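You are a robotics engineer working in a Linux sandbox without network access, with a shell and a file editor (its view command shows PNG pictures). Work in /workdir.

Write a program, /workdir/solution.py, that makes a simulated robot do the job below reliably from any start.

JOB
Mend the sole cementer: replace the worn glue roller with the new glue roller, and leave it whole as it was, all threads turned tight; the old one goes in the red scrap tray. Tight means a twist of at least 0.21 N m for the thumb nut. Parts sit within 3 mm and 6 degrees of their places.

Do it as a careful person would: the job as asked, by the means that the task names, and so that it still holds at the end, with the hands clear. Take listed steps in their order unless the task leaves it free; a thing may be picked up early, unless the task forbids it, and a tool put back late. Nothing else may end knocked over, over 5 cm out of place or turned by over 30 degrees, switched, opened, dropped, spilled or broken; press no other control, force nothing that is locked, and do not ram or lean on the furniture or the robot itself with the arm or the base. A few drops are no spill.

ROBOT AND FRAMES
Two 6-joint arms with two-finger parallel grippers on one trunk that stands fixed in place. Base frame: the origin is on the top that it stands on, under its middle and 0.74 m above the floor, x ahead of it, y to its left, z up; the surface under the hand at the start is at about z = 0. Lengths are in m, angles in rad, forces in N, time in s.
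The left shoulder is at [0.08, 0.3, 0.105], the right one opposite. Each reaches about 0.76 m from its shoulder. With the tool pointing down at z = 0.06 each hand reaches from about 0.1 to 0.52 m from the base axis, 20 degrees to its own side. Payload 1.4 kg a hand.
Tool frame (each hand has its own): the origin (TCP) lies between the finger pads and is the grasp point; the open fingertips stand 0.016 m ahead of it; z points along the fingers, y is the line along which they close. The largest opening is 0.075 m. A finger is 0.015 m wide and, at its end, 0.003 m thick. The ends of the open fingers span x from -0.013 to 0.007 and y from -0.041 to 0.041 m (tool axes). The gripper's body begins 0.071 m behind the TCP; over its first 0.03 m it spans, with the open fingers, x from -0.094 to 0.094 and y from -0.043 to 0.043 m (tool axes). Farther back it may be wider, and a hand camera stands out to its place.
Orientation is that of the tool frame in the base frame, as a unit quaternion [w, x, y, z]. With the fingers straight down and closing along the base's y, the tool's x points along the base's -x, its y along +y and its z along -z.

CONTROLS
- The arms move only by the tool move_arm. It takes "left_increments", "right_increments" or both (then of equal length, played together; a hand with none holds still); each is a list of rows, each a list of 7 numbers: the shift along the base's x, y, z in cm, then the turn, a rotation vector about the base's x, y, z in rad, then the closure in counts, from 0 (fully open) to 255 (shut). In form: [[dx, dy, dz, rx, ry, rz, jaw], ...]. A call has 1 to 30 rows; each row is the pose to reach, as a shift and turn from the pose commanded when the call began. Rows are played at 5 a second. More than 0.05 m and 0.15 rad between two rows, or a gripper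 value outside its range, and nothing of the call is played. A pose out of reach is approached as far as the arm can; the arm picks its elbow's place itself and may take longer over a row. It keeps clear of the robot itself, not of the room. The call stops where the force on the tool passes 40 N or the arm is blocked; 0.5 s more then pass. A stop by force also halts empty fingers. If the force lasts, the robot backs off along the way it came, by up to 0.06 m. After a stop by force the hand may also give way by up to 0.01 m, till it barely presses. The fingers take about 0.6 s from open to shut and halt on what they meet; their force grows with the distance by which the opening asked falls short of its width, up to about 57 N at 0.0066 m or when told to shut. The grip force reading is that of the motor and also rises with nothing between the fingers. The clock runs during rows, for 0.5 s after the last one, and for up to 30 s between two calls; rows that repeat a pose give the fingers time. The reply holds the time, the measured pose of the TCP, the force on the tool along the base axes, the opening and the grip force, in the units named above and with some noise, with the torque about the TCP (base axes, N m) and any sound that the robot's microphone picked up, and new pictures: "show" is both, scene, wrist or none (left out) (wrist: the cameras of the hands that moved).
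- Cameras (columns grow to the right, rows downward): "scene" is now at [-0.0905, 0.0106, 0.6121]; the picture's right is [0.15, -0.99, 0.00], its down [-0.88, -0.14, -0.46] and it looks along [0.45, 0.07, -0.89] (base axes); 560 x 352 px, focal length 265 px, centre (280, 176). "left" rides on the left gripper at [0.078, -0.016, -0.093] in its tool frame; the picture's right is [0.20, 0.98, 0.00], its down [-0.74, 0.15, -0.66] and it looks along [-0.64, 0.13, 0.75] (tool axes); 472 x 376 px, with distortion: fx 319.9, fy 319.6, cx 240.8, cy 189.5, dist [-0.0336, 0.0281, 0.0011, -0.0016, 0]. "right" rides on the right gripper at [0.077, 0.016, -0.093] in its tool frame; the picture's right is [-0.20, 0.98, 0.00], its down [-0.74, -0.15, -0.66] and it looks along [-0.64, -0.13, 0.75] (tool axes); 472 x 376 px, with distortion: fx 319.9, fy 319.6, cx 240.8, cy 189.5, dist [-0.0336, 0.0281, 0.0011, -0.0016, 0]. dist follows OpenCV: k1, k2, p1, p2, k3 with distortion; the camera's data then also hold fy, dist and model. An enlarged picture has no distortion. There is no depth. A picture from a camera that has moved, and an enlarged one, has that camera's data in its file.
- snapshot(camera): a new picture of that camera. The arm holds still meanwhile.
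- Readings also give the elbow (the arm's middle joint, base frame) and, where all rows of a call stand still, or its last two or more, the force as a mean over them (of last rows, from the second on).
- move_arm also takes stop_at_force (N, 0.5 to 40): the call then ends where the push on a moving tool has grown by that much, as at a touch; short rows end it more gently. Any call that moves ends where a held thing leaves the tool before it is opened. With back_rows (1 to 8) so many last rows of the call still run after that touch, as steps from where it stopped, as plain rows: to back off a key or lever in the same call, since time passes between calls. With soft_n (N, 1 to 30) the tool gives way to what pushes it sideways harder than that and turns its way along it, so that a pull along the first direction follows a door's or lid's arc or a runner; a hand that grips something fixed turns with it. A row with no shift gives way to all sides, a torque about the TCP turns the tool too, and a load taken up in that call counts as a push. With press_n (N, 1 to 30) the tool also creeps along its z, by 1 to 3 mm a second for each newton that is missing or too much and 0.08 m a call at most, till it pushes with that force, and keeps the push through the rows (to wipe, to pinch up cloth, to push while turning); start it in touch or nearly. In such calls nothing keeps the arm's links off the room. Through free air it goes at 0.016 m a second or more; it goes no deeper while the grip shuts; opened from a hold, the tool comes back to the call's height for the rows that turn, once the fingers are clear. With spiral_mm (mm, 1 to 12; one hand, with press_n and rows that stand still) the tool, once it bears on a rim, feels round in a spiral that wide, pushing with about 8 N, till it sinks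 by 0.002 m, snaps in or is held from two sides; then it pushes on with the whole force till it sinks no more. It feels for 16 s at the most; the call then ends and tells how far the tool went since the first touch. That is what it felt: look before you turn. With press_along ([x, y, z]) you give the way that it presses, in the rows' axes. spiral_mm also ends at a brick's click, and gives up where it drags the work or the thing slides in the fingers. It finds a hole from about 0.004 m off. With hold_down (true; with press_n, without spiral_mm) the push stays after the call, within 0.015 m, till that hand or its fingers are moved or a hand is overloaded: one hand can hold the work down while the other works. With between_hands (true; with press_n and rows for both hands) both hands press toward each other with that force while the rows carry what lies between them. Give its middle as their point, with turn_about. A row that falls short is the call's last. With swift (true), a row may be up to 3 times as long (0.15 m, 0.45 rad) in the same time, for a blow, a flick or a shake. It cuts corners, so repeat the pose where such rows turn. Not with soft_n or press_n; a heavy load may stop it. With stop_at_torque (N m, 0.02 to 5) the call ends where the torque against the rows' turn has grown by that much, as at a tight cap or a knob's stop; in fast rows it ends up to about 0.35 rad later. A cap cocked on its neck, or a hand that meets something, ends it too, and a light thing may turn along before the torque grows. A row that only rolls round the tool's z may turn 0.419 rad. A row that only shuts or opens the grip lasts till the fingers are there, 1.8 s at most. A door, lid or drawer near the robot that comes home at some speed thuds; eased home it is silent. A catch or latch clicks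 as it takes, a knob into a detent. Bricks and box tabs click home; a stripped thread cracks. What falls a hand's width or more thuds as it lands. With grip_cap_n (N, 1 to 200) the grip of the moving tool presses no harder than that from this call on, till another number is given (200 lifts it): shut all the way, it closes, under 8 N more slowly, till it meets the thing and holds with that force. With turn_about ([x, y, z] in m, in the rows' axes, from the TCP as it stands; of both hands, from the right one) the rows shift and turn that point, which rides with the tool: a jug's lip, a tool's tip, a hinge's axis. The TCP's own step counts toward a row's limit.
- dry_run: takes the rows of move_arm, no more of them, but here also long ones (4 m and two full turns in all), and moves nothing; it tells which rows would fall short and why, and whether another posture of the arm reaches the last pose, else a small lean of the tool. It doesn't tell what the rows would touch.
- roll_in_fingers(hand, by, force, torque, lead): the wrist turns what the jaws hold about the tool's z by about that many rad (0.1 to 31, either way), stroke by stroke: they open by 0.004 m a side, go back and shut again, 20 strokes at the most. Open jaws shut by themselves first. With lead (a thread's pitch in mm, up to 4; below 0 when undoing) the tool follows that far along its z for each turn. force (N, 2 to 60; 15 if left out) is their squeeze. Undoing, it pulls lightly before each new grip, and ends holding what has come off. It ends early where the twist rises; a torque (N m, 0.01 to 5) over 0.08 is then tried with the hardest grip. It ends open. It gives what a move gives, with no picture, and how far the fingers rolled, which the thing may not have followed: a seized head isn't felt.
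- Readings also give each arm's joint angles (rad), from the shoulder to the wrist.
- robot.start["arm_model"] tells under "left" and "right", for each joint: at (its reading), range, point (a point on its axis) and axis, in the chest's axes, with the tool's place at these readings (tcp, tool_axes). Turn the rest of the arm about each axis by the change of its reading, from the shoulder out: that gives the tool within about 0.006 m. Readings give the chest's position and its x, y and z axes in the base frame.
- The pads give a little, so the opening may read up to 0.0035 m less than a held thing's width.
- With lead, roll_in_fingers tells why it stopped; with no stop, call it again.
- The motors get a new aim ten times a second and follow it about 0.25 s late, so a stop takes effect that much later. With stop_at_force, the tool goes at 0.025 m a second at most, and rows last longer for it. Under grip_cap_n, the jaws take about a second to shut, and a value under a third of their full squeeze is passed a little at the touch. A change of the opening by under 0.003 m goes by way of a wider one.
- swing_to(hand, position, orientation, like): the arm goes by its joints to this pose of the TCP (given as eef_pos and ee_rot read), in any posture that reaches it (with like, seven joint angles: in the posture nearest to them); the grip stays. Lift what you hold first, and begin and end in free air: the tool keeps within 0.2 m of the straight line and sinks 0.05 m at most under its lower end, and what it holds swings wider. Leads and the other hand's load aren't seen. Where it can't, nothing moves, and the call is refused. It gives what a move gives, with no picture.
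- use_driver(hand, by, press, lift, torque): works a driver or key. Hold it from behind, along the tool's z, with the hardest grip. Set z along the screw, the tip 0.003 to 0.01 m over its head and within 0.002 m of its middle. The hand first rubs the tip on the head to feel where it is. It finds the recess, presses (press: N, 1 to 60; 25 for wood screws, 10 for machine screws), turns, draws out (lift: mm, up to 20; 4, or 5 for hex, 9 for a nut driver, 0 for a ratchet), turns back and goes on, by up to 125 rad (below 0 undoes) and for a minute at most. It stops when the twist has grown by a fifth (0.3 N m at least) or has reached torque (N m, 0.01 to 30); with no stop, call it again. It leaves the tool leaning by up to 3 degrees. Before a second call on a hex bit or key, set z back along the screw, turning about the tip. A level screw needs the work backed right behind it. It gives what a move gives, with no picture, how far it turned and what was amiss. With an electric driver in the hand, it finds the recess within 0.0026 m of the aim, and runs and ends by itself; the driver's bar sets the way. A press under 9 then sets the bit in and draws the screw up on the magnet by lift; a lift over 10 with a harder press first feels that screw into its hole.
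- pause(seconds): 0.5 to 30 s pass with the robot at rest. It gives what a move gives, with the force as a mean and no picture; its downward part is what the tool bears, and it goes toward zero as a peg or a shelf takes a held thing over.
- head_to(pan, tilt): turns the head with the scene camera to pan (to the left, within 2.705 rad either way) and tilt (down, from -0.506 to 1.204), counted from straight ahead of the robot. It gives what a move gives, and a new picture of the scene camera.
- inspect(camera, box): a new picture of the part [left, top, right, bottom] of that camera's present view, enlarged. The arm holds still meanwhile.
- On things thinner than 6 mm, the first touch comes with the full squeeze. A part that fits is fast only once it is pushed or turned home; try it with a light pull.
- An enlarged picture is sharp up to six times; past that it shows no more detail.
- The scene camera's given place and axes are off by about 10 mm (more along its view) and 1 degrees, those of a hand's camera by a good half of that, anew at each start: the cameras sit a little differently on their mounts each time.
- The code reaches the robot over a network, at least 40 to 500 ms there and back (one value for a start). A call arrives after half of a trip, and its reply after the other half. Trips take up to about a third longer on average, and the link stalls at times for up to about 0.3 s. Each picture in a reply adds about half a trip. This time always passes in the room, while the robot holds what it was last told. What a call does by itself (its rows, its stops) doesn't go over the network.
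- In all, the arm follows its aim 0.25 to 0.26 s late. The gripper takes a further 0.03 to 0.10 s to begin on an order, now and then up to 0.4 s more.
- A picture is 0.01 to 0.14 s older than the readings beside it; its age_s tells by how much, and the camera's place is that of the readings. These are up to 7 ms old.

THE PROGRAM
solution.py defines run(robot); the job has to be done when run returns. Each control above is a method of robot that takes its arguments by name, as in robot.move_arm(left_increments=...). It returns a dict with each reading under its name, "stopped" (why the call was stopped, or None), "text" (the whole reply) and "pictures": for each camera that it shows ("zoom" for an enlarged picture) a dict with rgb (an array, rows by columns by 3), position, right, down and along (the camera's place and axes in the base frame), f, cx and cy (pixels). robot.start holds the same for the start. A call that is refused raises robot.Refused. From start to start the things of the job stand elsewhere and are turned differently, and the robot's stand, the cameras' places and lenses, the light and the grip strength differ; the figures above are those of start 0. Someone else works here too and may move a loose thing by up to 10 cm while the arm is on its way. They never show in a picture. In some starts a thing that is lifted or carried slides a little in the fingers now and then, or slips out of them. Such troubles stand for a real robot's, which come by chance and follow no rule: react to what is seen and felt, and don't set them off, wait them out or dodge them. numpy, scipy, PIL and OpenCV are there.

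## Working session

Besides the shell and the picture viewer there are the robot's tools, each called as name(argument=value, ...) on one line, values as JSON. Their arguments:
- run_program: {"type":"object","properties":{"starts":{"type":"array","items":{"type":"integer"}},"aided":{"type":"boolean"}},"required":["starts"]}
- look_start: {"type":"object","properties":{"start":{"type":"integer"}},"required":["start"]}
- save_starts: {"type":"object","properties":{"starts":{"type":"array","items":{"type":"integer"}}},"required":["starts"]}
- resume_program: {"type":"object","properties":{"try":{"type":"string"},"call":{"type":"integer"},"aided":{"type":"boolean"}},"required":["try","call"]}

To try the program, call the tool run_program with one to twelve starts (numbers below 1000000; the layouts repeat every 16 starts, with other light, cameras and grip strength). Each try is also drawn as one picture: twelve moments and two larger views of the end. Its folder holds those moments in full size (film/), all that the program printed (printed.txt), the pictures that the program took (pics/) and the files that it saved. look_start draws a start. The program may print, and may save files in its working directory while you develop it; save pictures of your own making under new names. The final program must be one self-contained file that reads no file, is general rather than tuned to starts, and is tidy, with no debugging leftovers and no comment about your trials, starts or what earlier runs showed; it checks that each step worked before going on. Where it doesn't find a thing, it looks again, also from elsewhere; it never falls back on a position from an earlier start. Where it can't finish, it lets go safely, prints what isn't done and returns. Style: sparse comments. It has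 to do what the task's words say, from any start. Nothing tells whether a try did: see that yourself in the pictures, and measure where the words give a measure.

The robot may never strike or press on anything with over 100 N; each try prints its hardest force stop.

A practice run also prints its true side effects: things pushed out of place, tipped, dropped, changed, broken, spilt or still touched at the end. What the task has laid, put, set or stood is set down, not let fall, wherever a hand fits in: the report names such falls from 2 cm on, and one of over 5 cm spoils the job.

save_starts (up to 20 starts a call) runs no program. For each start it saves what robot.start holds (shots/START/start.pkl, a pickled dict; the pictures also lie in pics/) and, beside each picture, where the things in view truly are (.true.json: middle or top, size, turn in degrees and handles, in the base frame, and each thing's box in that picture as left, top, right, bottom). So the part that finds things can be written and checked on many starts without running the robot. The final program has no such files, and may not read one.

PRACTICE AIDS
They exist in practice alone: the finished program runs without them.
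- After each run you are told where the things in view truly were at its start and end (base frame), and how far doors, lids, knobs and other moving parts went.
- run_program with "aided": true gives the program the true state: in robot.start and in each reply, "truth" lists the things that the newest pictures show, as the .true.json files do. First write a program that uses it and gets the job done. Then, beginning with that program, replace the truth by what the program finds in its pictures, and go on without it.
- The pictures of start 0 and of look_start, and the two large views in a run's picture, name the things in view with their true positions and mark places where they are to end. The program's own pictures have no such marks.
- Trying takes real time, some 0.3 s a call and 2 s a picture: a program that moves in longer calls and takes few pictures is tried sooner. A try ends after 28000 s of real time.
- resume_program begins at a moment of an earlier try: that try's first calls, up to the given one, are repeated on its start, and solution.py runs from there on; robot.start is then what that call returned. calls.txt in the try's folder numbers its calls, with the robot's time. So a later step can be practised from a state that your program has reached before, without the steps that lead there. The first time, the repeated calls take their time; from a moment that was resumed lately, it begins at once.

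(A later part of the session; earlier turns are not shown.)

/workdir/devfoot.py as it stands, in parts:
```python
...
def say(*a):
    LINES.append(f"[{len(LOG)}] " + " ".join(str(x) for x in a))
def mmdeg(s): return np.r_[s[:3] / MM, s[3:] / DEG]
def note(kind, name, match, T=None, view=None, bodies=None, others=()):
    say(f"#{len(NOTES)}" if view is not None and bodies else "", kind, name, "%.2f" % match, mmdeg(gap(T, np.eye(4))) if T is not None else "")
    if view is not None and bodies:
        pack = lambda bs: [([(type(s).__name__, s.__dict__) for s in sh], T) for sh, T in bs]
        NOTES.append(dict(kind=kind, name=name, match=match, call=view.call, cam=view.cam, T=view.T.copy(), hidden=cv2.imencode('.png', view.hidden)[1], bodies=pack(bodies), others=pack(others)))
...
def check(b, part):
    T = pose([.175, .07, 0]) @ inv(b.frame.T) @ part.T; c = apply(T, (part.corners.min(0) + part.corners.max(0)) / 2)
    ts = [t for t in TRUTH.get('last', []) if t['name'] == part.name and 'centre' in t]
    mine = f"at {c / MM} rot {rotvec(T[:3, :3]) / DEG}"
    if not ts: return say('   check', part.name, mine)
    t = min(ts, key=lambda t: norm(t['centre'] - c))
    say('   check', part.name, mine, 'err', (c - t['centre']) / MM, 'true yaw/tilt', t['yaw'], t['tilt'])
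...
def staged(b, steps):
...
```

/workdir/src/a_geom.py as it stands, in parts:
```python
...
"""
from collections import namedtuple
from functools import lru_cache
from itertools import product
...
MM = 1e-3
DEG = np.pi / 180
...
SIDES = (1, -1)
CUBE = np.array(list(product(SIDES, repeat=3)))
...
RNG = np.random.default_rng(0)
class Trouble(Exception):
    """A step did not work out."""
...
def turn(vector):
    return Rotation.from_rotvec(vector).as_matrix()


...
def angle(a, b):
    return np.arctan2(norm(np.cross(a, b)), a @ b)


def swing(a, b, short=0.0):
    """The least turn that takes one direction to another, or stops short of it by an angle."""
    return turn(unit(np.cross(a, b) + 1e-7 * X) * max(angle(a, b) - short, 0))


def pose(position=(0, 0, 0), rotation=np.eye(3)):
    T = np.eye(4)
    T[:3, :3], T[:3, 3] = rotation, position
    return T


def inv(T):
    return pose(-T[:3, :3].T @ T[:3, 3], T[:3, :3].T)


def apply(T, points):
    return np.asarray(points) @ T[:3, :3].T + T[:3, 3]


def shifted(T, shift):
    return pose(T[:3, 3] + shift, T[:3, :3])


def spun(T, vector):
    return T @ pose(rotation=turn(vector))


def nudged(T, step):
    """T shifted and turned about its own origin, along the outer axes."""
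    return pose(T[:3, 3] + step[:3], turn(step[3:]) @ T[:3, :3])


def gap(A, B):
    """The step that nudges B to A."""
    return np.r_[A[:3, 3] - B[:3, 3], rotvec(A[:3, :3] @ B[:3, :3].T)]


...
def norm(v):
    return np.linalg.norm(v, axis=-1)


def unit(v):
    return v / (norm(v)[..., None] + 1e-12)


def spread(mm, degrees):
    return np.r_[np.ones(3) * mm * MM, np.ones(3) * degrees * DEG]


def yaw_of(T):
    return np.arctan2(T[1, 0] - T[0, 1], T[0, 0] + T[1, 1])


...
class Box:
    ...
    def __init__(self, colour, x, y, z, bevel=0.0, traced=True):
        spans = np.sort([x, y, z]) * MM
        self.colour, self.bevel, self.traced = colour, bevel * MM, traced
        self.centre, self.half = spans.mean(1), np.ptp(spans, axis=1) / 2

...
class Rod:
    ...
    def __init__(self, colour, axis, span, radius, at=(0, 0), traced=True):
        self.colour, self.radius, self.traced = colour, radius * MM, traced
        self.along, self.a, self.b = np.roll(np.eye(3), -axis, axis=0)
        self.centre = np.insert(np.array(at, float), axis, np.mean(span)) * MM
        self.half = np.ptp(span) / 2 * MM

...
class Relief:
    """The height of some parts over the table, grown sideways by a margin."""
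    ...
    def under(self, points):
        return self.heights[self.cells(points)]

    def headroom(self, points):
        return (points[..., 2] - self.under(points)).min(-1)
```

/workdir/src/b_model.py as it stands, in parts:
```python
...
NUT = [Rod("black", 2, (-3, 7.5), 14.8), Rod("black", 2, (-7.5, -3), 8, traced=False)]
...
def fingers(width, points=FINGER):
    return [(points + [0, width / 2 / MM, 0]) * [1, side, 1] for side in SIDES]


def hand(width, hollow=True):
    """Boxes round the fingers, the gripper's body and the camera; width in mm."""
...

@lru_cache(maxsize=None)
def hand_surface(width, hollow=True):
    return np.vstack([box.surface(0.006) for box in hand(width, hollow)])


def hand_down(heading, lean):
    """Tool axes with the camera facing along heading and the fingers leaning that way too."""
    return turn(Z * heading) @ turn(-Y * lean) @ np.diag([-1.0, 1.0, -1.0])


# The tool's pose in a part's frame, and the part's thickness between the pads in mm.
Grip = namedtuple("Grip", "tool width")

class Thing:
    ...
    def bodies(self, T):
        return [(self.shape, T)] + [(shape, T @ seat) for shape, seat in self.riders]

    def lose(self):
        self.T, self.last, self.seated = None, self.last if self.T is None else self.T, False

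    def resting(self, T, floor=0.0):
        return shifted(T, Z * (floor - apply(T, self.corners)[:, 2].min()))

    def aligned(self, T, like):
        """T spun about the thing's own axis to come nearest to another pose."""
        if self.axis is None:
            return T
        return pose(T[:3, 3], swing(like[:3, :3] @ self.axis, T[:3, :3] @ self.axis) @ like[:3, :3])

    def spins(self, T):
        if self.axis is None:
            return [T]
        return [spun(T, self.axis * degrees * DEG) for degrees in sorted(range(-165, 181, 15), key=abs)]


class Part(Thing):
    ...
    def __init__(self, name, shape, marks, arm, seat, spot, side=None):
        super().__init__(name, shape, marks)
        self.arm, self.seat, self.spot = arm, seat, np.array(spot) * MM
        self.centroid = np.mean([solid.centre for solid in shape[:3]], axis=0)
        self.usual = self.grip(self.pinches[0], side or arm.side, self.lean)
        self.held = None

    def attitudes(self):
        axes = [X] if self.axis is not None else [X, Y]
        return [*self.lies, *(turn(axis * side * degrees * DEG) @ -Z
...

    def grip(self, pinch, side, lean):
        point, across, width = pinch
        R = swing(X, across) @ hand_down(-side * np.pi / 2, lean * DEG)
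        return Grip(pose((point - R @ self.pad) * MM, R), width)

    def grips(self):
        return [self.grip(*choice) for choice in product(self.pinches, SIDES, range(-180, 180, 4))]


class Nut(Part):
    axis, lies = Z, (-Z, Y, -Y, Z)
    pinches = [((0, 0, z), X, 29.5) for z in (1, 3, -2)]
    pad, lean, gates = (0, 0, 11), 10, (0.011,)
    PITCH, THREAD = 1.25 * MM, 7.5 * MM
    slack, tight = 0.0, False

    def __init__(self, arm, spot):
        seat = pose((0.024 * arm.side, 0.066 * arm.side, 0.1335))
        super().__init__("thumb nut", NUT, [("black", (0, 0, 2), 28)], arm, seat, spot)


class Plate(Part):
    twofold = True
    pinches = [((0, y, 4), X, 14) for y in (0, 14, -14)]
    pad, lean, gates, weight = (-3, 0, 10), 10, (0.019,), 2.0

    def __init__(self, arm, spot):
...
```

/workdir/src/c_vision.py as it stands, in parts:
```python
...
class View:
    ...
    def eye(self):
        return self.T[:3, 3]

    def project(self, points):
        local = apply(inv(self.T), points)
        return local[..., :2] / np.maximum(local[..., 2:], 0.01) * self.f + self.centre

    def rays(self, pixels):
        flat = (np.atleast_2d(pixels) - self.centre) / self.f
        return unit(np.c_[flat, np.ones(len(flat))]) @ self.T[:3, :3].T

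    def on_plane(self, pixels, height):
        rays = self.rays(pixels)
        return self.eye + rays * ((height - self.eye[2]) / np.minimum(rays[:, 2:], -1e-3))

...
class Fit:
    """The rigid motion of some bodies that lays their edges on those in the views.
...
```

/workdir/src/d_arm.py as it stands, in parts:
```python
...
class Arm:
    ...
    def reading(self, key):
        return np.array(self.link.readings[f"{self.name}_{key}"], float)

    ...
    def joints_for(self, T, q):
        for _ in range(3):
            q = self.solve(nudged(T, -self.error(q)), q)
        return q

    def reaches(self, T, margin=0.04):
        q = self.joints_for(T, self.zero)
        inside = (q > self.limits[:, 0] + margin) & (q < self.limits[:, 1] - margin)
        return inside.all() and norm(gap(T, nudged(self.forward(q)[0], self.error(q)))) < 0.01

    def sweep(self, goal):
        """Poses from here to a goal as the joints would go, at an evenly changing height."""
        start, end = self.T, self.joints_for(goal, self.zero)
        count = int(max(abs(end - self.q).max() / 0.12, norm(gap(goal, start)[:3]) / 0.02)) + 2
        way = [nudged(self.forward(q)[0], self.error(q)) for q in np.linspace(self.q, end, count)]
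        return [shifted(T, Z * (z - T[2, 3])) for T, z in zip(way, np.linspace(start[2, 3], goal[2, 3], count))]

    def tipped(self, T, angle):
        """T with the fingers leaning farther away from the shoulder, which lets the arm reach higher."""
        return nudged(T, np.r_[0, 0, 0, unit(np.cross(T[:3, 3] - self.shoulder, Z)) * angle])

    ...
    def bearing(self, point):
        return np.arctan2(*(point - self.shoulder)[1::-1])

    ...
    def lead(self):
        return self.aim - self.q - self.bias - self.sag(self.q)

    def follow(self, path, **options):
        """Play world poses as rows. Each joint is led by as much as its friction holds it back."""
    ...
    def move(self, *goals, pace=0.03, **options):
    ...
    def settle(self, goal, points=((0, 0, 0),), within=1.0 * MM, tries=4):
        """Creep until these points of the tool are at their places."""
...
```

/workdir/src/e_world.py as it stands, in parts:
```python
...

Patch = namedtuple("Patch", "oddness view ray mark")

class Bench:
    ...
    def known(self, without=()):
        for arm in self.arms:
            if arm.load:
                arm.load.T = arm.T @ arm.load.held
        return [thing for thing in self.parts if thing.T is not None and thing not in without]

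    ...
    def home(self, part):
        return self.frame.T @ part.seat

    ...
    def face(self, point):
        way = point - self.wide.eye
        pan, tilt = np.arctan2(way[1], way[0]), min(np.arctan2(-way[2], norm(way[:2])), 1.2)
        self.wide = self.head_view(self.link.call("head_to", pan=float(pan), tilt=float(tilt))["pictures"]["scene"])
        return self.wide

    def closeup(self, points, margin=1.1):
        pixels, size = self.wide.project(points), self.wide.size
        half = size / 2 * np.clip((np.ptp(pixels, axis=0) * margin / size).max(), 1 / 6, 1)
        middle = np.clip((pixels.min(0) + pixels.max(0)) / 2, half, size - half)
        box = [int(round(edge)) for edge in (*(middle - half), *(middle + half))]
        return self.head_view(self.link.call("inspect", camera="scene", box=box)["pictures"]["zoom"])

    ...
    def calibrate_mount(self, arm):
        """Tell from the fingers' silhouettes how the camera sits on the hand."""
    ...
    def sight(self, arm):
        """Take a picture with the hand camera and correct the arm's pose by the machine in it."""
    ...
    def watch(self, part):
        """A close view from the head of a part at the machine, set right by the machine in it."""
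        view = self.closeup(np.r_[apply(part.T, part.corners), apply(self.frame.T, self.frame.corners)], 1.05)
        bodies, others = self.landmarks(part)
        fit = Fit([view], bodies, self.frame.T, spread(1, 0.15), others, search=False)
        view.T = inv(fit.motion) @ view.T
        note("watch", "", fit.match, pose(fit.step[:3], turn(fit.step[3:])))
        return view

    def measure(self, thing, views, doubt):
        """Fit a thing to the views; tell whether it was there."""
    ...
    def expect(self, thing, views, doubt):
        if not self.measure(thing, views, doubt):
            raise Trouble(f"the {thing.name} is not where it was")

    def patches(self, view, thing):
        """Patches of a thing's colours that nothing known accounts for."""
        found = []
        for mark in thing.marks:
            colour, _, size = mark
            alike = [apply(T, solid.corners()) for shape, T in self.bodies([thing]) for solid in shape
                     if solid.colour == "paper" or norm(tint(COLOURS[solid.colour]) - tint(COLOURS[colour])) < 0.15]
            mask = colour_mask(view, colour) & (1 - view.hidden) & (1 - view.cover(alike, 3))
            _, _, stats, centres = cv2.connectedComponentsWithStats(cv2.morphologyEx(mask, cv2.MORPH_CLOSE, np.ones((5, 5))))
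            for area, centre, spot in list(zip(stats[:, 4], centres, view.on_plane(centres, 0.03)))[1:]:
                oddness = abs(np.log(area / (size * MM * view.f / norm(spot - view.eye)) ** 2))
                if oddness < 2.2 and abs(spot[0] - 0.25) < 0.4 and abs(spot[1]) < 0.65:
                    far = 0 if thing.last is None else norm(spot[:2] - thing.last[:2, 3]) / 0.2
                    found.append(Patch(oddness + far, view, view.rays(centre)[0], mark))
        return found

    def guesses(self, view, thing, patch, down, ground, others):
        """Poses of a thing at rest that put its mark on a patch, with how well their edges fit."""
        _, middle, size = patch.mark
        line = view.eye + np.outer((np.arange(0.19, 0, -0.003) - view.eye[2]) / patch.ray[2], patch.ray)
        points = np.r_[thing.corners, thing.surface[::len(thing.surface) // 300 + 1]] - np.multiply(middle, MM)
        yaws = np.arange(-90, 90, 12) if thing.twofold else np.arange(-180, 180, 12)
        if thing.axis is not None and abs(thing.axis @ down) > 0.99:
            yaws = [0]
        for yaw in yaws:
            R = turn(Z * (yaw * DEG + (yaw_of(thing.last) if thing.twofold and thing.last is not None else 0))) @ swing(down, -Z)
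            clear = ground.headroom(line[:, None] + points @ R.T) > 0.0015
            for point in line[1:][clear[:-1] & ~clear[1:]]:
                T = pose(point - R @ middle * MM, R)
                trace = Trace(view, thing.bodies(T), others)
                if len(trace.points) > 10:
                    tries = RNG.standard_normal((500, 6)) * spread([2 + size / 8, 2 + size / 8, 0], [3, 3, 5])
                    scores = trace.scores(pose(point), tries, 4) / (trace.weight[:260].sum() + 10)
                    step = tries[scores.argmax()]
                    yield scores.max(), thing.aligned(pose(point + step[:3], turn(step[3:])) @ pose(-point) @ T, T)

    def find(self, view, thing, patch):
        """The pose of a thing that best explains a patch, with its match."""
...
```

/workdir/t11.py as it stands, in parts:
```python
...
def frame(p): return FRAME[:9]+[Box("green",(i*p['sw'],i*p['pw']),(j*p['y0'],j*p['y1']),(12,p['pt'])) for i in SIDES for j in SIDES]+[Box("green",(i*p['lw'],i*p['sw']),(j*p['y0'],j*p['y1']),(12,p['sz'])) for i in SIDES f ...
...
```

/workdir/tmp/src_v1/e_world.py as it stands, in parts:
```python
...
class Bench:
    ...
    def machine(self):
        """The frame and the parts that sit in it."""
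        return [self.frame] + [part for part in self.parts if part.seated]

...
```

```bash
cd /workdir && python3 - <<'EOF'
import re
p='src/b_model.py'; s=open(p).read()
s=s.replace('''# The tool's pose in a part's frame, and the part's thickness between the pads in mm.
Grip = namedtuple("Grip", "tool width")''','''# The tool's pose in a part's frame, the part's thickness between the pads and their opening round it in mm.
Grip = namedtuple("Grip", "tool width opening")''')
s=s.replace('''        self.held = None

    def attitudes(self):
        axes''','''        self.held = self.gripped = None

    def attitudes(self):
        axes''')
s=s.replace('''    def grip(self, pinch, side, lean):
        point, across, width = pinch
        R = swing(X, across) @ hand_down(-side * np.pi / 2, lean * DEG)
        return Grip(pose((point - R @ self.pad) * MM, R), width)

    def grips(self):
        return [self.grip(*choice) for choice in product(self.pinches, SIDES, range(-180, 180, 4))]
''','''    def grip(self, pinch, side, lean, spare=18):
        point, across, width = pinch
        R = swing(X, across) @ hand_down(-side * np.pi / 2, lean * DEG)
        return Grip(pose((point - R @ self.pad) * MM, R), width, min(width + spare, 75))

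    def grips(self, spare):
        return [self.grip(*choice, spare) for choice in product(self.pinches, SIDES, range(-180, 180, 4))]

    def judge(self, misfit):
        self.seated = norm(misfit[:3]) < 0.0025 and norm(misfit[3:]) < 4.5 * DEG
''')
s=s.replace('''        super().__init__("thumb nut", NUT, [("black", (0, 0, 2), 28)], arm, seat, spot)
''','''        super().__init__("thumb nut", NUT, [("black", (0, 0, 2), 28)], arm, seat, spot)

    def judge(self, misfit):
        """A nut counts as seated anywhere on its stud; slack is how far up."""
        self.seated = norm(misfit[:2]) < 0.003 and -0.003 < misfit[2] < 0.009 and norm(misfit[3:]) < 10 * DEG
        self.slack = np.clip(misfit[2], 0, self.THREAD)
        self.tight = self.tight and self.seated and self.slack < 0.0025
''')
open(p,'w').write(s)

p='src/e_world.py'; s=open(p).read()
s=s.replace('''    def closeup(self, points, margin=1.1):
        pixels, size''','''    def closeup(self, points, margin=1.1):
        if angle(points.mean(0) - self.wide.eye, self.wide.T[:3, 2]) > 24 * DEG:
            self.face(points.mean(0))
        pixels, size''')
s=s.replace('''        fit = Fit([view], bodies, self.frame.T, spread(1, 0.15), others, search=False)
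        view.T = inv(fit.motion) @ view.T
''','''        fit = Fit([view], bodies, self.frame.T, spread(3, 0.3), others)
        if fit.match > 0.4:
            view.T = inv(fit.motion) @ view.T
''')
s=s.replace('''        if not self.measure(thing, views, doubt):
            raise Trouble(f"the {thing.name} is not where it was")
''','''        if not self.measure(thing, views, doubt):
            if all(arm.load is not thing for arm in self.arms):
                thing.lose()
            raise Trouble(f"the {thing.name} is not where it was")

    def settled(self, thing, T):
        """A pose set level on what lies under it, if that changes it little."""
        down = min(thing.lies, key=lambda lie: T[2, :3] @ lie)
        level = pose(T[:3, 3], swing(T[:3, :3] @ down, -Z) @ T[:3, :3])
        level = shifted(level, -Z * Relief(self.known([thing])).headroom(apply(level, thing.surface)))
        return level if norm(apply(level, thing.corners) - apply(T, thing.corners)).max() < 0.006 else T

    def confirm(self, thing):
        """Tell from the head whether a thing still lies where it was left."""
        thing.T = self.settled(thing, thing.T)
        view = self.closeup(apply(thing.T, thing.corners), 2)
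        return self.measure(thing, [view], spread([2.5, 2.5, 0.3], [0.5, 0.5, 3]))
''')
s+='''
    def candidates(self, thing, view, enlarge=False):
        """Yield poses, with their matches, at which a view may show a thing."""
        places = [] if thing.last is None else [self.settled(thing, thing.last)]
        if places and isinstance(thing, Part) and norm((thing.last - self.home(thing))[:2, 3]) < 0.05:
            places.append(shifted(self.home(thing), Z * 0.004))
        for T in places:
            close = self.closeup(apply(T, thing.corners), 2) if enlarge else view
            fit = Fit([close], thing.bodies(T), pose(T[:3, 3]), spread([5, 5, 4], 4), self.bodies([thing]))
            note("recall", thing.name, fit.count / (fit.expected + 10), fit.motion @ T, close, thing.bodies(fit.motion @ T), self.bodies([thing]))
            yield fit.count / (fit.expected + 10), thing.aligned(fit.motion @ T, T)
        for patch in sorted(self.patches(view, thing), key=lambda patch: patch.oddness)[:4]:
            around = patch.spot + unit(CUBE) * norm(thing.corners - np.multiply(patch.mark[1], MM)).max()
            yield self.find(self.closeup(around, 1.5) if enlarge else view, thing, patch)

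    def survey(self, thing):
        """Yield what the head finds of a thing ahead and to either side."""
        for y in (0, 0.36, -0.36):
            middle = np.array([0.24, y, 0])
            self.face(middle)
            yield from self.candidates(thing, self.closeup(middle + CUBE * (0.22, 0.25, 0), 1), enlarge=True)

    def choose(self, thing, candidates):
        """Take a thing to be at the best of some poses, or at the first that leaves no doubt."""
        best = 0.5
        for match, T in candidates:
            if match > best:
                best, chosen = match, T
            if best > 0.68:
                break
        if best > 0.5:
            thing.T = self.settled(thing, chosen)
        return best > 0.5

    def locate_things(self):
        """Find the machine, make its foot the world's level, and find what stands round it."""
        if not self.choose(self.frame, self.survey(self.frame)):
            raise Trouble("the sole cementer is nowhere to be seen")
        T = self.frame.T
        view = self.closeup(apply(T, self.frame.corners))
        fit = Fit([view], self.frame.bodies(T), T, spread(8, 1.5))
        T = fit.motion @ T
        self.frame.T = pose(view.on_plane(view.project(T[:3, 3]), 0)[0], turn(Z * yaw_of(T)))
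        self.head_error = inv(view.read) @ self.frame.T @ inv(T) @ view.T
        note("machine", "", fit.match, self.frame.T)
        for nut in self.nuts:
            heading = nut.arm.bearing(self.home(nut)[:3, 3]) + nut.arm.side * np.pi / 2
            nut.seat = spun(nut.seat, Z * (heading - yaw_of(T)))
        for part in (self.worn, *self.upper):
            part.T, part.seated = self.home(part), True
        for thing in (self.cradle, self.leaflet, self.tray):
            self.choose(thing, self.survey(thing))
        if self.cradle.T is not None:
            self.new.T = shifted(self.cradle.T, Z * 0.03)
'''
s=s.replace('Patch = namedtuple("Patch", "oddness view ray mark")','Patch = namedtuple("Patch", "oddness spot mark")')
s=s.replace('found.append(Patch(oddness + far, view, view.rays(centre)[0], mark))','found.append(Patch(oddness + far, spot, mark))')
s=s.replace('for area, centre, spot in list(zip(stats[:, 4], centres, view.on_plane(centres, 0.03)))[1:]:','for area, spot in zip(stats[1:, 4], view.on_plane(centres, 0.03)[1:]):')
s=s.replace('''        line = view.eye + np.outer((np.arange(0.19, 0, -0.003) - view.eye[2]) / patch.ray[2], patch.ray)
''','''        ray = patch.spot - view.eye
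        line = view.eye + np.outer((np.arange(0.19, 0, -0.003) - view.eye[2]) / ray[2], ray)
''')
open(p,'w').write(s)
EOF
cat > src/f_job.py <<'EOF'

# ---------------------------------------------------------------- handling

def hump(values):
    """The lowest profile over the values that only rises and then only falls."""
    return np.minimum(np.maximum.accumulate(values), np.maximum.accumulate(values[::-1])[::-1])


class Handler(Bench):
    """Picks things up, carries them and sets them down."""

    def travel(self, arm, goal, opening=None, clearance=0.012):
        """Go to above a pose, over everything in between, leaning the hand where the height needs it."""
        relief = Relief(self.known([arm.load]), 0.012)
        points = hand_surface(round(max(arm.width, opening or 0) / MM), hollow=False)
        if arm.load:
            points = np.r_[points, apply(arm.load.held, arm.load.surface)]
        way = arm.sweep(goal)
        tips = np.zeros(len(way))
        for _ in range(14):
            path = [arm.tipped(T, tip) for T, tip in zip(way, tips)]
            least = [T[2, 3] + max(0, clearance - relief.headroom(apply(T, points))) for T in path]
            heights = hump(maximum_filter1d(least, 3))
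            path = [shifted(T, Z * (z - T[2, 3])) for T, z in zip([*path, path[-1]], [*heights, least[-1]])]
            short = np.array([not arm.reaches(T) for T in path[:-1]])
            if not short.any():
                say("travel", arm.name, "top %.0f end %.0f tip %.0f %.0f %.0f" % (heights.max() / MM, least[-1] / MM, tips[0] / DEG, tips.max() / DEG, tips[-1] / DEG))
                return arm.move(path[0], *path[:-1], *path[-2:], opening=opening)
            tips = hump(tips + short * 3 * DEG)
        raise Trouble(f"a place is out of the {arm.name} arm's reach")

    def rest(self, arm):
        goal = pose(arm.shoulder * [1, 1, 0] + (0.22, 0.03 * arm.side, 0.17), hand_down(0, 10 * DEG))
        if not arm.opening:
            arm.grip(min(arm.width + 0.016, arm.OPEN))
        if norm(gap(goal, arm.T)[:2]) > 0.03 or arm.T[2, 3] < 0.14:
            self.travel(arm, goal)

    def get_bearings(self, arm):
        """Look at the machine from three sides to learn how far the arm's readings are off."""
        middle, sure = self.frame.T[:3, 3], self.calibrate_mount(arm)
        for aside, degrees in ((0, -20), (0.03, 35), (-0.04, -50)):
            heading = arm.bearing(middle) + arm.side * degrees * DEG
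            place = middle + turn(Z * arm.bearing(middle)) @ (-0.035, -arm.side * aside, 0.2)
            self.travel(arm, pose(place, hand_down(heading, 15 * DEG)), clearance=0.02 if arm.sightings else 0.045)
            sure = sure or self.calibrate_mount(arm)
            self.sight(arm)
        if len(arm.sightings) < 2:
            raise Trouble(f"the {arm.name} hand's camera does not find the machine")

    def at_machine(self, part):
        """Whether a part is in, on or over the machine's upright frame."""
        return (abs(apply(inv(self.frame.T) @ part.T, part.surface)[:, :2]) < (0.034, 0.07)).all(1).any()

    def views(self, arm, part):
        return [self.sight(arm)] + ([self.watch(part)] if self.at_machine(part) else [])

    def scout(self, thing):
        """Yield what the head and then the hand cameras find of a thing."""
        yield from self.survey(thing)
        ring = apply(self.frame.T, [(0.12, -0.05, 0), (0, -0.14, 0), (-0.08, 0, 0), (0, 0, 0), (0, 0.16, 0),
                                    (0.14, 0.1, 0), (0.12, 0.3, 0), (0.12, -0.2, 0), (0.05, -0.35, 0)])
        last = ring[0] if thing.last is None else thing.last[:3, 3]
        for place in [last, *sorted(ring, key=lambda place: norm(place - last))]:
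            arm = min(self.arms, key=lambda arm: norm(place - arm.shoulder))
            heading = arm.bearing(place)
            goal = pose(place * [1, 1, 0] + turn(Z * heading) @ (-0.07, 0, 0.17), hand_down(heading, 0))
            if arm.reaches(arm.tipped(goal, 15 * DEG)):
                self.travel(arm, goal, arm.OPEN, clearance=0.04)
                view = self.sight(arm)
                self.rest(arm)
                yield from self.candidates(thing, view)

    def take_stock(self):
        """Make sure where every loose thing is."""
        for thing in self.loose:
            if thing.T is not None and not thing.seated and not self.confirm(thing):
                thing.lose()
        for thing in self.loose:
            if thing.T is None:
                if not self.choose(thing, self.scout(thing)):
                    raise Trouble(f"the {thing.name} is nowhere to be seen")
                if isinstance(thing, Part):
                    thing.judge(self.misfit(thing))
                check(self, thing)

    def holds(self, part, grips):
        """Yield the part's poses, and the grips on them, that the open hand can come down to."""
        relief = Relief(self.known())
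        for T, grip in product(part.spins(part.T), grips):
            tool = T @ grip.tool
            if tool[2, 2] < -0.55 and abs(tool[2, 1]) < 0.6:
                if relief.headroom(apply(tool, hand_surface(grip.opening))) > 0.001:
                    yield T, grip

    def handy(self, part):
        """Whether a part lies so that its own arm can take it with the usual grip."""
        misfit = self.misfit(part)
        if norm(misfit[:2]) < 0.005 and norm(misfit[3:]) < 10 * DEG:
            part.T = part.aligned(part.T, self.home(part))
            return True
        for T, grip in self.holds(part, [part.usual]):
            if part.arm.reaches(T @ grip.tool):
                part.T = T
                return True
        return False

    @staticmethod
    def righting(part, T, tool, opening, leeway):
        """The rank and attitude of the most upright lie in which a part can be set down from a grip."""
        points = apply(tool, hand_corners(opening))
        for rank, (down, short) in enumerate(product(part.lies, (0, 6, 12))):
            R = swing(T[:3, :3] @ down, -Z, short * DEG) @ T[:3, :3]
            if (points @ R[2]).min() + leeway > (part.corners @ R[2]).min() and abs(tool[:3, 1] @ R[2]) < 0.47:
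                return rank, R
        return 99, T[:3, :3]

    def plan(self, part):
        """The arm and grip with which to take a part that is to lie handy beside the machine."""
        if self.handy(part):
            return part.arm, part.usual
        options = []
        for spare, cost in ((18, 0), (32, 0.3), (10, 1.5)):
            for T, grip in self.holds(part, part.grips(spare)):
                rank, R = self.righting(part, T, grip.tool, grip.opening, -0.001)
                slant = max((T @ grip.tool)[2, 2], R[2] @ grip.tool[:3, 2])
                off_centre = norm(apply(grip.tool, np.multiply(part.pad, MM)) - part.centroid) / 0.1
                options.append((rank + cost + slant + off_centre, T, grip))
        for (_, T, grip), arm in product(sorted(options, key=lambda option: option[0])[:150], (part.arm, *self.arms)):
            if arm.reaches(T @ grip.tool) and arm.reaches(shifted(T @ grip.tool, Z * 0.03)):
                part.T = T
                say("plan", arm.name, "cost %.2f" % _, len(options), grip.width, grip.opening, (T @ grip.tool)[:3, 2] * 100)
                return arm, grip
        raise Trouble(f"the {part.name} lies where no hand can take it")

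    def room(self, arm):
        """A pose on free, flat ground near its spot for what an arm holds."""
        part, tool = arm.load, inv(arm.load.held)
        relief = Relief(self.known([part]), 0.008)
        _, R = self.righting(part, part.T, tool, part.gripped.opening, 0.005)
        R = turn(Z * (yaw_of(self.frame.T @ part.aligned(part.seat, np.eye(4))) - yaw_of(R))) @ R
        steps = np.linspace(-0.12, 0.12, 25)
        options = product(range(-180, 180, 30), steps, steps)
        for degrees, x, y in sorted(options, key=lambda option: abs(option[0]) / 600 + norm(option[1:])):
            T = pose(apply(self.frame.T, (*part.spot + (x, y), 0)), turn(Z * degrees * DEG) @ R)
            ground = relief.under(apply(T, part.surface))
            if ground.max() < min(ground.min() + 0.003, 0.02):
                T = part.resting(T, np.median(ground))
                points = apply(T @ tool, hand_surface(part.gripped.opening))
                if (relief.under(points) <= np.maximum(points[:, 2], ground.max())).all() and arm.reaches(T @ tool):
                    say("room", degrees, x / MM, y / MM)
                    return T
        raise Trouble(f"there is no room for the {part.name}")

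    def reach_for(self, arm, part, grip):
        """Bring the open fingers round a part, looking at it on the way."""
        looks = [(0.03, spread([8, 8, 3], [2, 2, 8])), (0.012, spread([3, 3, 2], [2, 2, 3]))]
        for clearance, doubt in looks[1:] if part.seated else looks:
            self.travel(arm, part.T @ grip.tool, grip.opening * MM, clearance)
            if part.seated:
                self.sight(arm)
            else:
                self.expect(part, self.views(arm, part), doubt)
        goal = part.T @ grip.tool
        arm.move(shifted(goal, Z * min(0.02, arm.T[2, 3] - goal[2, 3])), goal, pace=0.015)
        view = self.sight(arm)
        if not part.seated:
            self.expect(part, [view], spread([2, 2, 1], 1.5))
        arm.settle(part.T @ grip.tool, [np.multiply(part.pad, MM)])

    @staticmethod
    def seize(arm, part, grip):
        arm.grip(0)
        say("seized", part.name, arm.width, arm.reading("gripper_force"))
        if not 0.85 * grip.width - 1 < arm.width / MM < grip.width + 4:
            raise Trouble(f"the fingers miss the {part.name}")
        part.held, part.gripped = inv(arm.T) @ part.T, grip

    def take(self, arm, part, grip):
        self.reach_for(arm, part, grip)
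        if isinstance(part, Nut) and part.seated:
            self.unscrew(part)
        else:
            self.seize(arm, part, grip)
        arm.load, arm.load_width, part.seated = part, arm.width, False
        self.lift(arm)
        self.expect(part, self.views(arm, part), spread(2, 3))

    def lift(self, arm):
        """Raise the load until it is clear of what stood round it."""
        part, start = arm.load, arm.T
        height = 0.011 - Relief(self.known([part]), 0.006).headroom(apply(part.T, part.surface))
        for rise in np.linspace(0, height, int(np.ceil(max(height, 0) / 0.02)) + 1)[1:]:
            goal = shifted(start, Z * rise)
            arm.move(goal, pace=0.008, touch=True)
            say("lift", mmdeg(gap(arm.T, goal)), arm.reading("contact_force"), arm.width)
            if goal[2, 3] - arm.T[2, 3] > 0.012 and arm.reaches(goal):
                self.wiggle(arm, goal, 0.004)
                if goal[2, 3] - arm.T[2, 3] > 0.012:
                    self.let_go(arm)
                    raise Trouble(f"the {part.name} is stuck")

    @staticmethod
    def wiggle(arm, goal, radius):
        angles = np.arange(1, 19) * np.pi / 3
        path = [nudged(goal, np.r_[np.cos(a), np.sin(a), 0, 0, 0, 3 * np.sin(1.5 * a)] * radius * a / angles[-1])
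                for a in angles]
        arm.move(*path, goal, touch=True)

    def set_down(self, arm, T):
        part = arm.load
        self.travel(arm, T @ inv(part.held))
        self.measure(part, [self.sight(arm)], spread(1, 2))
        self.lower(arm, T @ inv(part.held))

    def lower(self, arm, goal):
        """Sink until the ground bears the load, and let go."""
        arm.move(shifted(goal, Z * 0.008), pace=0.015)
        arm.settle(shifted(goal, Z * 0.006), within=1.5 * MM, tries=2)
        for sink in np.arange(0.003, 0.025, 0.003):
            arm.move(shifted(goal, -Z * sink), pace=0.004, touch=True)
            say("down", sink, mmdeg(gap(arm.T, goal)), arm.reading("contact_force"))
            if arm.T[2, 3] - goal[2, 3] + sink > 0.003:
                break
        self.let_go(arm)

    def let_go(self, arm):
        part = arm.load
        arm.move(arm.T, touch=True)
        part.T, arm.load = arm.T @ part.held, None
        arm.grip(part.gripped.opening * MM)
        self.travel(arm, arm.T)
        self.expect(part, self.views(arm, part), spread(3, 3))
        part.judge(self.misfit(part))

    def park(self, part):
        arm, grip = self.plan(part)
        self.take(arm, part, grip)
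        self.set_down(arm, self.room(arm))

    def stand_back(self):
        for arm in self.arms:
            if arm.load:
                self.lift(arm)
                self.set_down(arm, self.room(arm))
            self.rest(arm)


# ---------------------------------------------------------------- the job

class Mechanic(Handler):
    """Takes the machine apart and puts it together again."""

    def line_up(self, arm):
        """Carry the load over its seat and see how it sits in the fingers."""
        part = arm.load
        self.travel(arm, self.home(part) @ inv(part.held))
        self.expect(part, self.views(arm, part), spread(3, 4))
        part.held = part.aligned(part.held, inv(part.usual.tool))
        slide = gap(inv(part.held), part.usual.tool)
        say("slide", mmdeg(slide))
        if norm(slide[:3] * (1, 0.6, 1)) > 0.009 or norm(slide[3:]) > 8 * DEG:
            raise Trouble(f"the {part.name} sits askew in the fingers")
        goal = self.home(part) @ inv(part.held)
        above = shifted(goal, Z * (arm.T[2, 3] - goal[2, 3] - 0.004))
        if arm.reaches(above):
            arm.settle(above, apply(part.held, part.corners), 2 * MM)

    def hover(self, arm, gate, scatter):
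        """Hold the load just above a narrow place on the way to its seat; give the tool's pose for the seat."""
        part = arm.load
        arm.move(shifted(self.home(part) @ inv(part.held), Z * (gate + 0.007)), pace=0.01, touch=True)
        self.expect(part, self.views(arm, part), spread(1, 1))
        seat = shifted(self.home(part) @ inv(part.held), np.r_[RNG.normal(0, scatter, 2), 0])
        arm.move(shifted(seat, Z * (gate + 0.003)), pace=0.004)
        arm.settle(shifted(seat, Z * (gate + 0.0025)), apply(part.held, part.corners))
        say("hover", mmdeg(gap(arm.T @ part.held, self.home(part))))
        return seat

    @staticmethod
    def lag(arm, goal):
        """How far the highest corner of the load has stayed above its place."""
        corners = apply(arm.load.held, arm.load.corners)
        return (apply(arm.T, corners) - apply(goal, corners))[:, 2].max()

    def push(self, arm, goal, allowed):
        arm.move(goal, pace=0.004, touch=True)
        say("push %.1f" % (self.lag(arm, goal) / MM), mmdeg(gap(arm.T @ arm.load.held, self.home(arm.load))), arm.reading("contact_force"))
        if self.lag(arm, goal) > allowed:
            self.wiggle(arm, shifted(goal, Z * (self.lag(arm, goal) - 0.004)), 0.004)
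            arm.move(goal, pace=0.004, touch=True)
            say("wiggled %.1f" % (self.lag(arm, goal) / MM), mmdeg(gap(arm.T @ arm.load.held, self.home(arm.load))), arm.reading("contact_force"))
        return self.lag(arm, goal) <= allowed

    def insert(self, arm):
        part = arm.load
        self.line_up(arm)
        for gate, end in zip(part.gates, [*np.add(part.gates[1:], 0.007), -0.003]):
            for attempt in range(8):
                seat = self.hover(arm, gate, 0.15 * attempt * MM)
                heights = np.linspace(gate - 0.008, end, int((gate - end) / 0.018) + 2)
                if all(self.push(arm, shifted(seat, Z * z), 0.0055) for z in heights) or self.lag(arm, seat) < 0.004:
                    break
            else:
                raise Trouble(f"the {part.name} does not go into its place")
        self.let_go(arm)
        if not part.seated:
            raise Trouble(f"the {part.name} does not sit right")

    def on_stud(self, nut, heading, rise=0.0):
        """The tool's pose round a nut on its stud; heading counts from the middle of the wrist's range."""
        return spun(shifted(self.home(nut), Z * (nut.slack + rise)), Z * heading) @ nut.wrench

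    def heading(self, nut):
        return yaw_of(nut.arm.T @ inv(self.on_stud(nut, 0)))

    def scope(self, nut):
        """How far the hand can swing about the stud to either side."""
        for limit in np.array([88, 75, 60]) * DEG:
            if all(nut.arm.reaches(self.on_stud(nut, side * limit, nut.THREAD - nut.slack + 0.006)) for side in SIDES):
                return limit
        return 45 * DEG

    def stroke(self, nut, end, rise=0.0, step=0.125, **options):
        headings = np.linspace(self.heading(nut), end, int(abs(end - self.heading(nut)) / step) + 2)[1:]
        nut.T = shifted(self.home(nut), Z * nut.slack)
        return nut.arm.follow([self.on_stud(nut, heading, rise) for heading in headings], **options)

    def regrip(self, nut, heading, look):
        """Open the fingers, swing back and grip the nut anew."""
        if not nut.arm.opening:
            nut.arm.grip(0.042)
        nut.wrench = nut.usual.tool
        self.stroke(nut, heading, step=0.25, swift=True)
        if look:
            self.sight(nut.arm)
            check(self, nut)
            self.stroke(nut, heading)
        self.seize(nut.arm, nut, nut.usual)

    def comes_off(self, nut):
        """Pull lightly at a gripped nut."""
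        arm, heading = nut.arm, self.heading(nut)
        self.stroke(nut, heading, 0.011, touch=True)
        say("pull %.1f" % (((arm.T @ nut.held)[2, 3] - nut.T[2, 3]) / MM), arm.width, arm.reading("contact_force"))
        if (arm.T @ nut.held)[2, 3] - self.home(nut)[2, 3] - nut.slack > 0.005:
            return True
        self.stroke(nut, heading, touch=True)
        return False

    def unscrew(self, nut):
        nut.tight, nut.wrench = False, nut.usual.tool
        scope = self.scope(nut)
        for count in range(int(12 * np.pi / scope)):
            self.regrip(nut, -scope, count % 4 == 0)
            self.stroke(nut, scope, 0.002, touch=True)
            nut.slack = min(nut.slack + 0.95 * nut.PITCH * scope / np.pi, nut.THREAD)
            if nut.slack > nut.THREAD - nut.PITCH and self.comes_off(nut):
                say("strokes", count + 1, scope / DEG)
                nut.held = nut.aligned(nut.held, inv(nut.usual.tool))
                return
        raise Trouble("the thumb nut does not come off")

    def start_thread(self, nut):
        """Press the held nut on its stud and turn it until it withstands a light pull."""
        arm = nut.arm
        for attempt in range(6):
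            self.line_up(arm)
            seat = self.hover(arm, nut.gates[0], 0.15 * attempt * MM)
            nut.slack, nut.wrench = nut.THREAD, inv(nut.held)
            self.push(arm, shifted(seat, Z * (nut.slack - 0.002)), 0.0035)
            self.stroke(nut, -self.scope(nut), -0.003, touch=True)
            say("turned", mmdeg(gap(arm.T @ nut.held, self.home(nut))), arm.reading("ft_torque") * 100)
            if not self.comes_off(nut):
                arm.load, nut.seated = None, True
                return
        raise Trouble("the thumb nut does not take the thread")

    def screw_down(self, nut):
        nut.wrench = nut.usual.tool
        arm, scope = nut.arm, self.scope(nut)
        for count in range(int(10 * np.pi / scope)):
            nut.slack = max(nut.slack - 0.95 * nut.PITCH * scope / np.pi, 0)
            self.regrip(nut, scope, count % 4 == 0)
            if self.stroke(nut, -scope, -0.001, touch=True, stop_at_torque=0.12)["stopped"]:
                nut.tight = self.tighten(nut, -scope - 4 * DEG)
                if nut.tight:
                    break
        say("strokes", count + 1, scope / DEG)
        arm.grip(0.042)
        self.stroke(nut, 0, step=0.25, swift=True)
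        self.travel(arm, arm.T)
        self.expect(nut, self.views(arm, nut), spread([1, 1, 3], 1))
        nut.judge(self.misfit(nut))
        if not nut.tight:
            raise Trouble("the thumb nut does not come tight")

    def tighten(self, nut, end):
        """Turn on in small steps until the twist, less the joints' friction, is well over what is asked."""
        twists = [0]
        for heading in np.arange(self.heading(nut), end, -4 * DEG)[1:]:
            self.stroke(nut, heading, -0.001, touch=True)
            twists.append(nut.arm.reading("ft_torque")[2])
            say("twist %.0f" % (heading / DEG), twists[-1], "j6 %.1f" % (nut.arm.lead[5] / DEG), nut.arm.width)
            if min(twists[-2:]) > 0.42:
                return True
        return False

    def fit(self, part):
        if part.seated:
            self.reach_for(part.arm, part, part.usual)
        else:
            self.take(part.arm, part, part.usual)
        if not isinstance(part, Nut):
            return self.insert(part.arm)
        if not part.seated:
            self.start_thread(part)
        self.screw_down(part)

    def in_tray(self, arm):
        """The pose in the middle of the tray for what an arm holds."""
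        part = arm.load
        poses = [part.resting(spun(self.tray.T, Z * flip), self.tray.T[2, 3] + 0.004) for flip in (0, np.pi)]
        return min(poses, key=lambda T: abs(arm.joints_for(T @ inv(part.held), arm.zero)[5]))

    def scrap(self, part):
        arm = part.arm
        self.take(arm, part, part.usual)
        for _ in range(3):
            T = self.in_tray(arm)
            self.travel(arm, shifted(T @ inv(part.held), Z * 0.05))
            self.expect(self.tray, [self.sight(arm)], spread([10, 10, 2], [0.5, 0.5, 5]))
            if norm(gap(T, self.in_tray(arm))[:2]) < 0.012:
                break
        self.set_down(arm, self.in_tray(arm))

    def done(self, part):
        if part is not self.worn:
            return part.seated and (part not in self.nuts or part.tight)
        if part.T is None or self.tray.T is None:
            return False
        return (abs(apply(inv(self.tray.T) @ part.T, part.corners)) < (0.062, 0.117, 0.06)).all()

    def undone(self):
        return [part for part in (self.worn, self.new, *self.upper) if not self.done(part)]

    def next_step(self):
        """What to do next, and with what, going by how things lie."""
        for arm in self.arms:
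            if len(arm.sightings) < 2:
                return self.get_bearings, arm
        part, *later = self.undone()
        if part is not self.worn or self.at_machine(part):
            for other in reversed(self.upper):
                if other.seat[2, 3] > part.seat[2, 3] and self.at_machine(other) and other.T[2, 3] > 0.075:
                    return self.park, other
        for other in [part] if part is self.worn else [part, *later]:
            if not self.handy(other) or (other is not part and not other.seated and self.at_machine(other)):
                return self.park, other
        return (self.scrap if part is self.worn else self.fit), part

    def mend(self):
        self.locate_things()
        setbacks = Counter()
        for _ in staged(self, range(60)):
            try:
                self.stand_back()
                if all(arm.mount is not None for arm in self.arms):
                    self.take_stock()
                if not self.undone():
                    return
                action, subject = self.next_step()
                say("-----", action.__name__, subject.name)
                action(subject)
            except Trouble as trouble:
                say("TROUBLE", trouble)
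                setbacks[str(trouble)] += 1
                if setbacks[str(trouble)] > 4:
                    raise
        raise Trouble("too much went wrong")

    def give_up(self):
        """Set down whatever is held, right where it is, and take the hands away."""
        for arm in self.arms:
            with suppress(Trouble):
                if arm.load:
                    drop = Relief(self.known([arm.load])).headroom(apply(arm.load.T, arm.load.surface))
                    self.lower(arm, shifted(arm.T, -Z * drop))
            with suppress(Trouble):
                self.rest(arm)


def run(robot):
    mechanic = Mechanic(robot)
    try:
        mechanic.mend()
        print("The glue roller is replaced, both thumb nuts are tight and the worn roller lies in the scrap tray.")
    except Trouble as trouble:
        mechanic.give_up()
        print(f"Not finished: {trouble}. Not in place or not tight:", ", ".join(part.name for part in mechanic.undone()))
EOF
python3 - <<'EOF'
p='/workdir/src/a_geom.py'; s=open(p).read()
s=s.replace("from collections import namedtuple\n","from collections import Counter, namedtuple\nfrom contextlib import suppress\n")
open(p,'w').write(s)
p='/workdir/src/b_model.py'; s=open(p).read()
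s=s.replace('''def hand_down(''','''@lru_cache(maxsize=None)
def hand_corners(width):
    return np.vstack([box.corners() for box in hand(width)])


def hand_down(''')
s=s.replace("    slack, tight = 0.0, False\n","    slack, tight, wrench = 0.0, False, None\n")
open(p,'w').write(s)
EOF
ls shots | head -100 | tr '\n' ' '; ls shots/3 shots/3/pics; cat shots/3/pics/*scene.true.json | head -c 2500
```

```text
0 1 10 1000 1001 1002 1003 1004 1005 1006 1007 1008 1009 1010 1011 1012 1013 1014 1015 1016 1017 1018 1019 1020 1021 1022 1023 1024 1025 1026 1027 1028 1029 1030 1031 1032 1033 1034 1035 1036 1037 1038 1039 1040 1041 1042 1043 1044 1045 1046 1047 1048 1049 1050 1051 1052 1053 1054 1055 1056 1057 1058 1059 11 12 13 14 15 2 3 4 5 6 7 8 9 shots/3:
pics
start.pkl

shots/3/pics:
000_left.json
000_left.png
000_left.true.json
000_right.json
000_right.png
000_right.true.json
000_scene.json
000_scene.png
000_scene.true.json
{"time_s": 0.0, "things": [{"name": "new glue roller", "centre": [0.269, -0.206, 0.03], "size": [0.158, 0.044, 0.044], "yaw": -90.0, "tilt": 7, "foot_top_z": [0.005, 0.055], "box": [345, 123, 411, 146]}, {"name": "bridge plate", "centre": [0.175, 0.07, 0.132], "size": [0.164, 0.072, 0.028], "yaw": -90.0, "tilt": 0, "foot_top_z": [0.118, 0.146], "box": [219, 114, 303, 155]}, {"name": "gap block", "centre": [0.175, -0.014, 0.094], "size": [0.062, 0.052, 0.06], "yaw": -90.0, "tilt": 0, "foot_top_z": [0.064, 0.124], "box": [285, 139, 317, 159]}, {"name": "gap block", "centre": [0.175, 0.154, 0.094], "size": [0.062, 0.052, 0.06], "yaw": 90.0, "tilt": 0, "foot_top_z": [0.064, 0.124], "box": [208, 125, 239, 153]}, {"name": "thumb nut", "centre": [0.151, 0.004, 0.134], "size": [0.03, 0.03, 0.015], "yaw": -90.0, "tilt": 0, "foot_top_z": [0.126, 0.141], "box": [285,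 137, 300, 152]}, {"name": "thumb nut", "centre": [0.199, 0.136, 0.134], "size": [0.03, 0.03, 0.015], "yaw": -90.0, "tilt": 0, "foot_top_z": [0.126, 0.141], "box": [225, 108, 240, 123]}, {"name": "worn glue roller", "centre": [0.175, 0.074, 0.052], "size": [0.158, 0.044, 0.044], "yaw": -90.0, "tilt": 0, "foot_top_z": [0.03, 0.074], "box": [239, 146, 285, 161]}, {"name": "red scrap tray", "top": [0.286, 0.376, 0.004], "size": [0.214, 0.104], "yaw": -89.0}, {"name": "scrap tray", "centre": [0.286, 0.376, 0.018], "size": [0.22, 0.11, 0.035], "yaw": -89.0, "tilt": 0, "foot_top_z": [0.0, 0.035], "box": [136, 77, 202, 126]}, {"name": "leaflet", "centre": [0.52, 0.029, 0.133], "size": [0.42, 0.193, 0.265], "yaw": -97.0, "tilt": 0, "foot_top_z": [0.0, 0.265], "box": [218, 0, 397, 97]}]}
```

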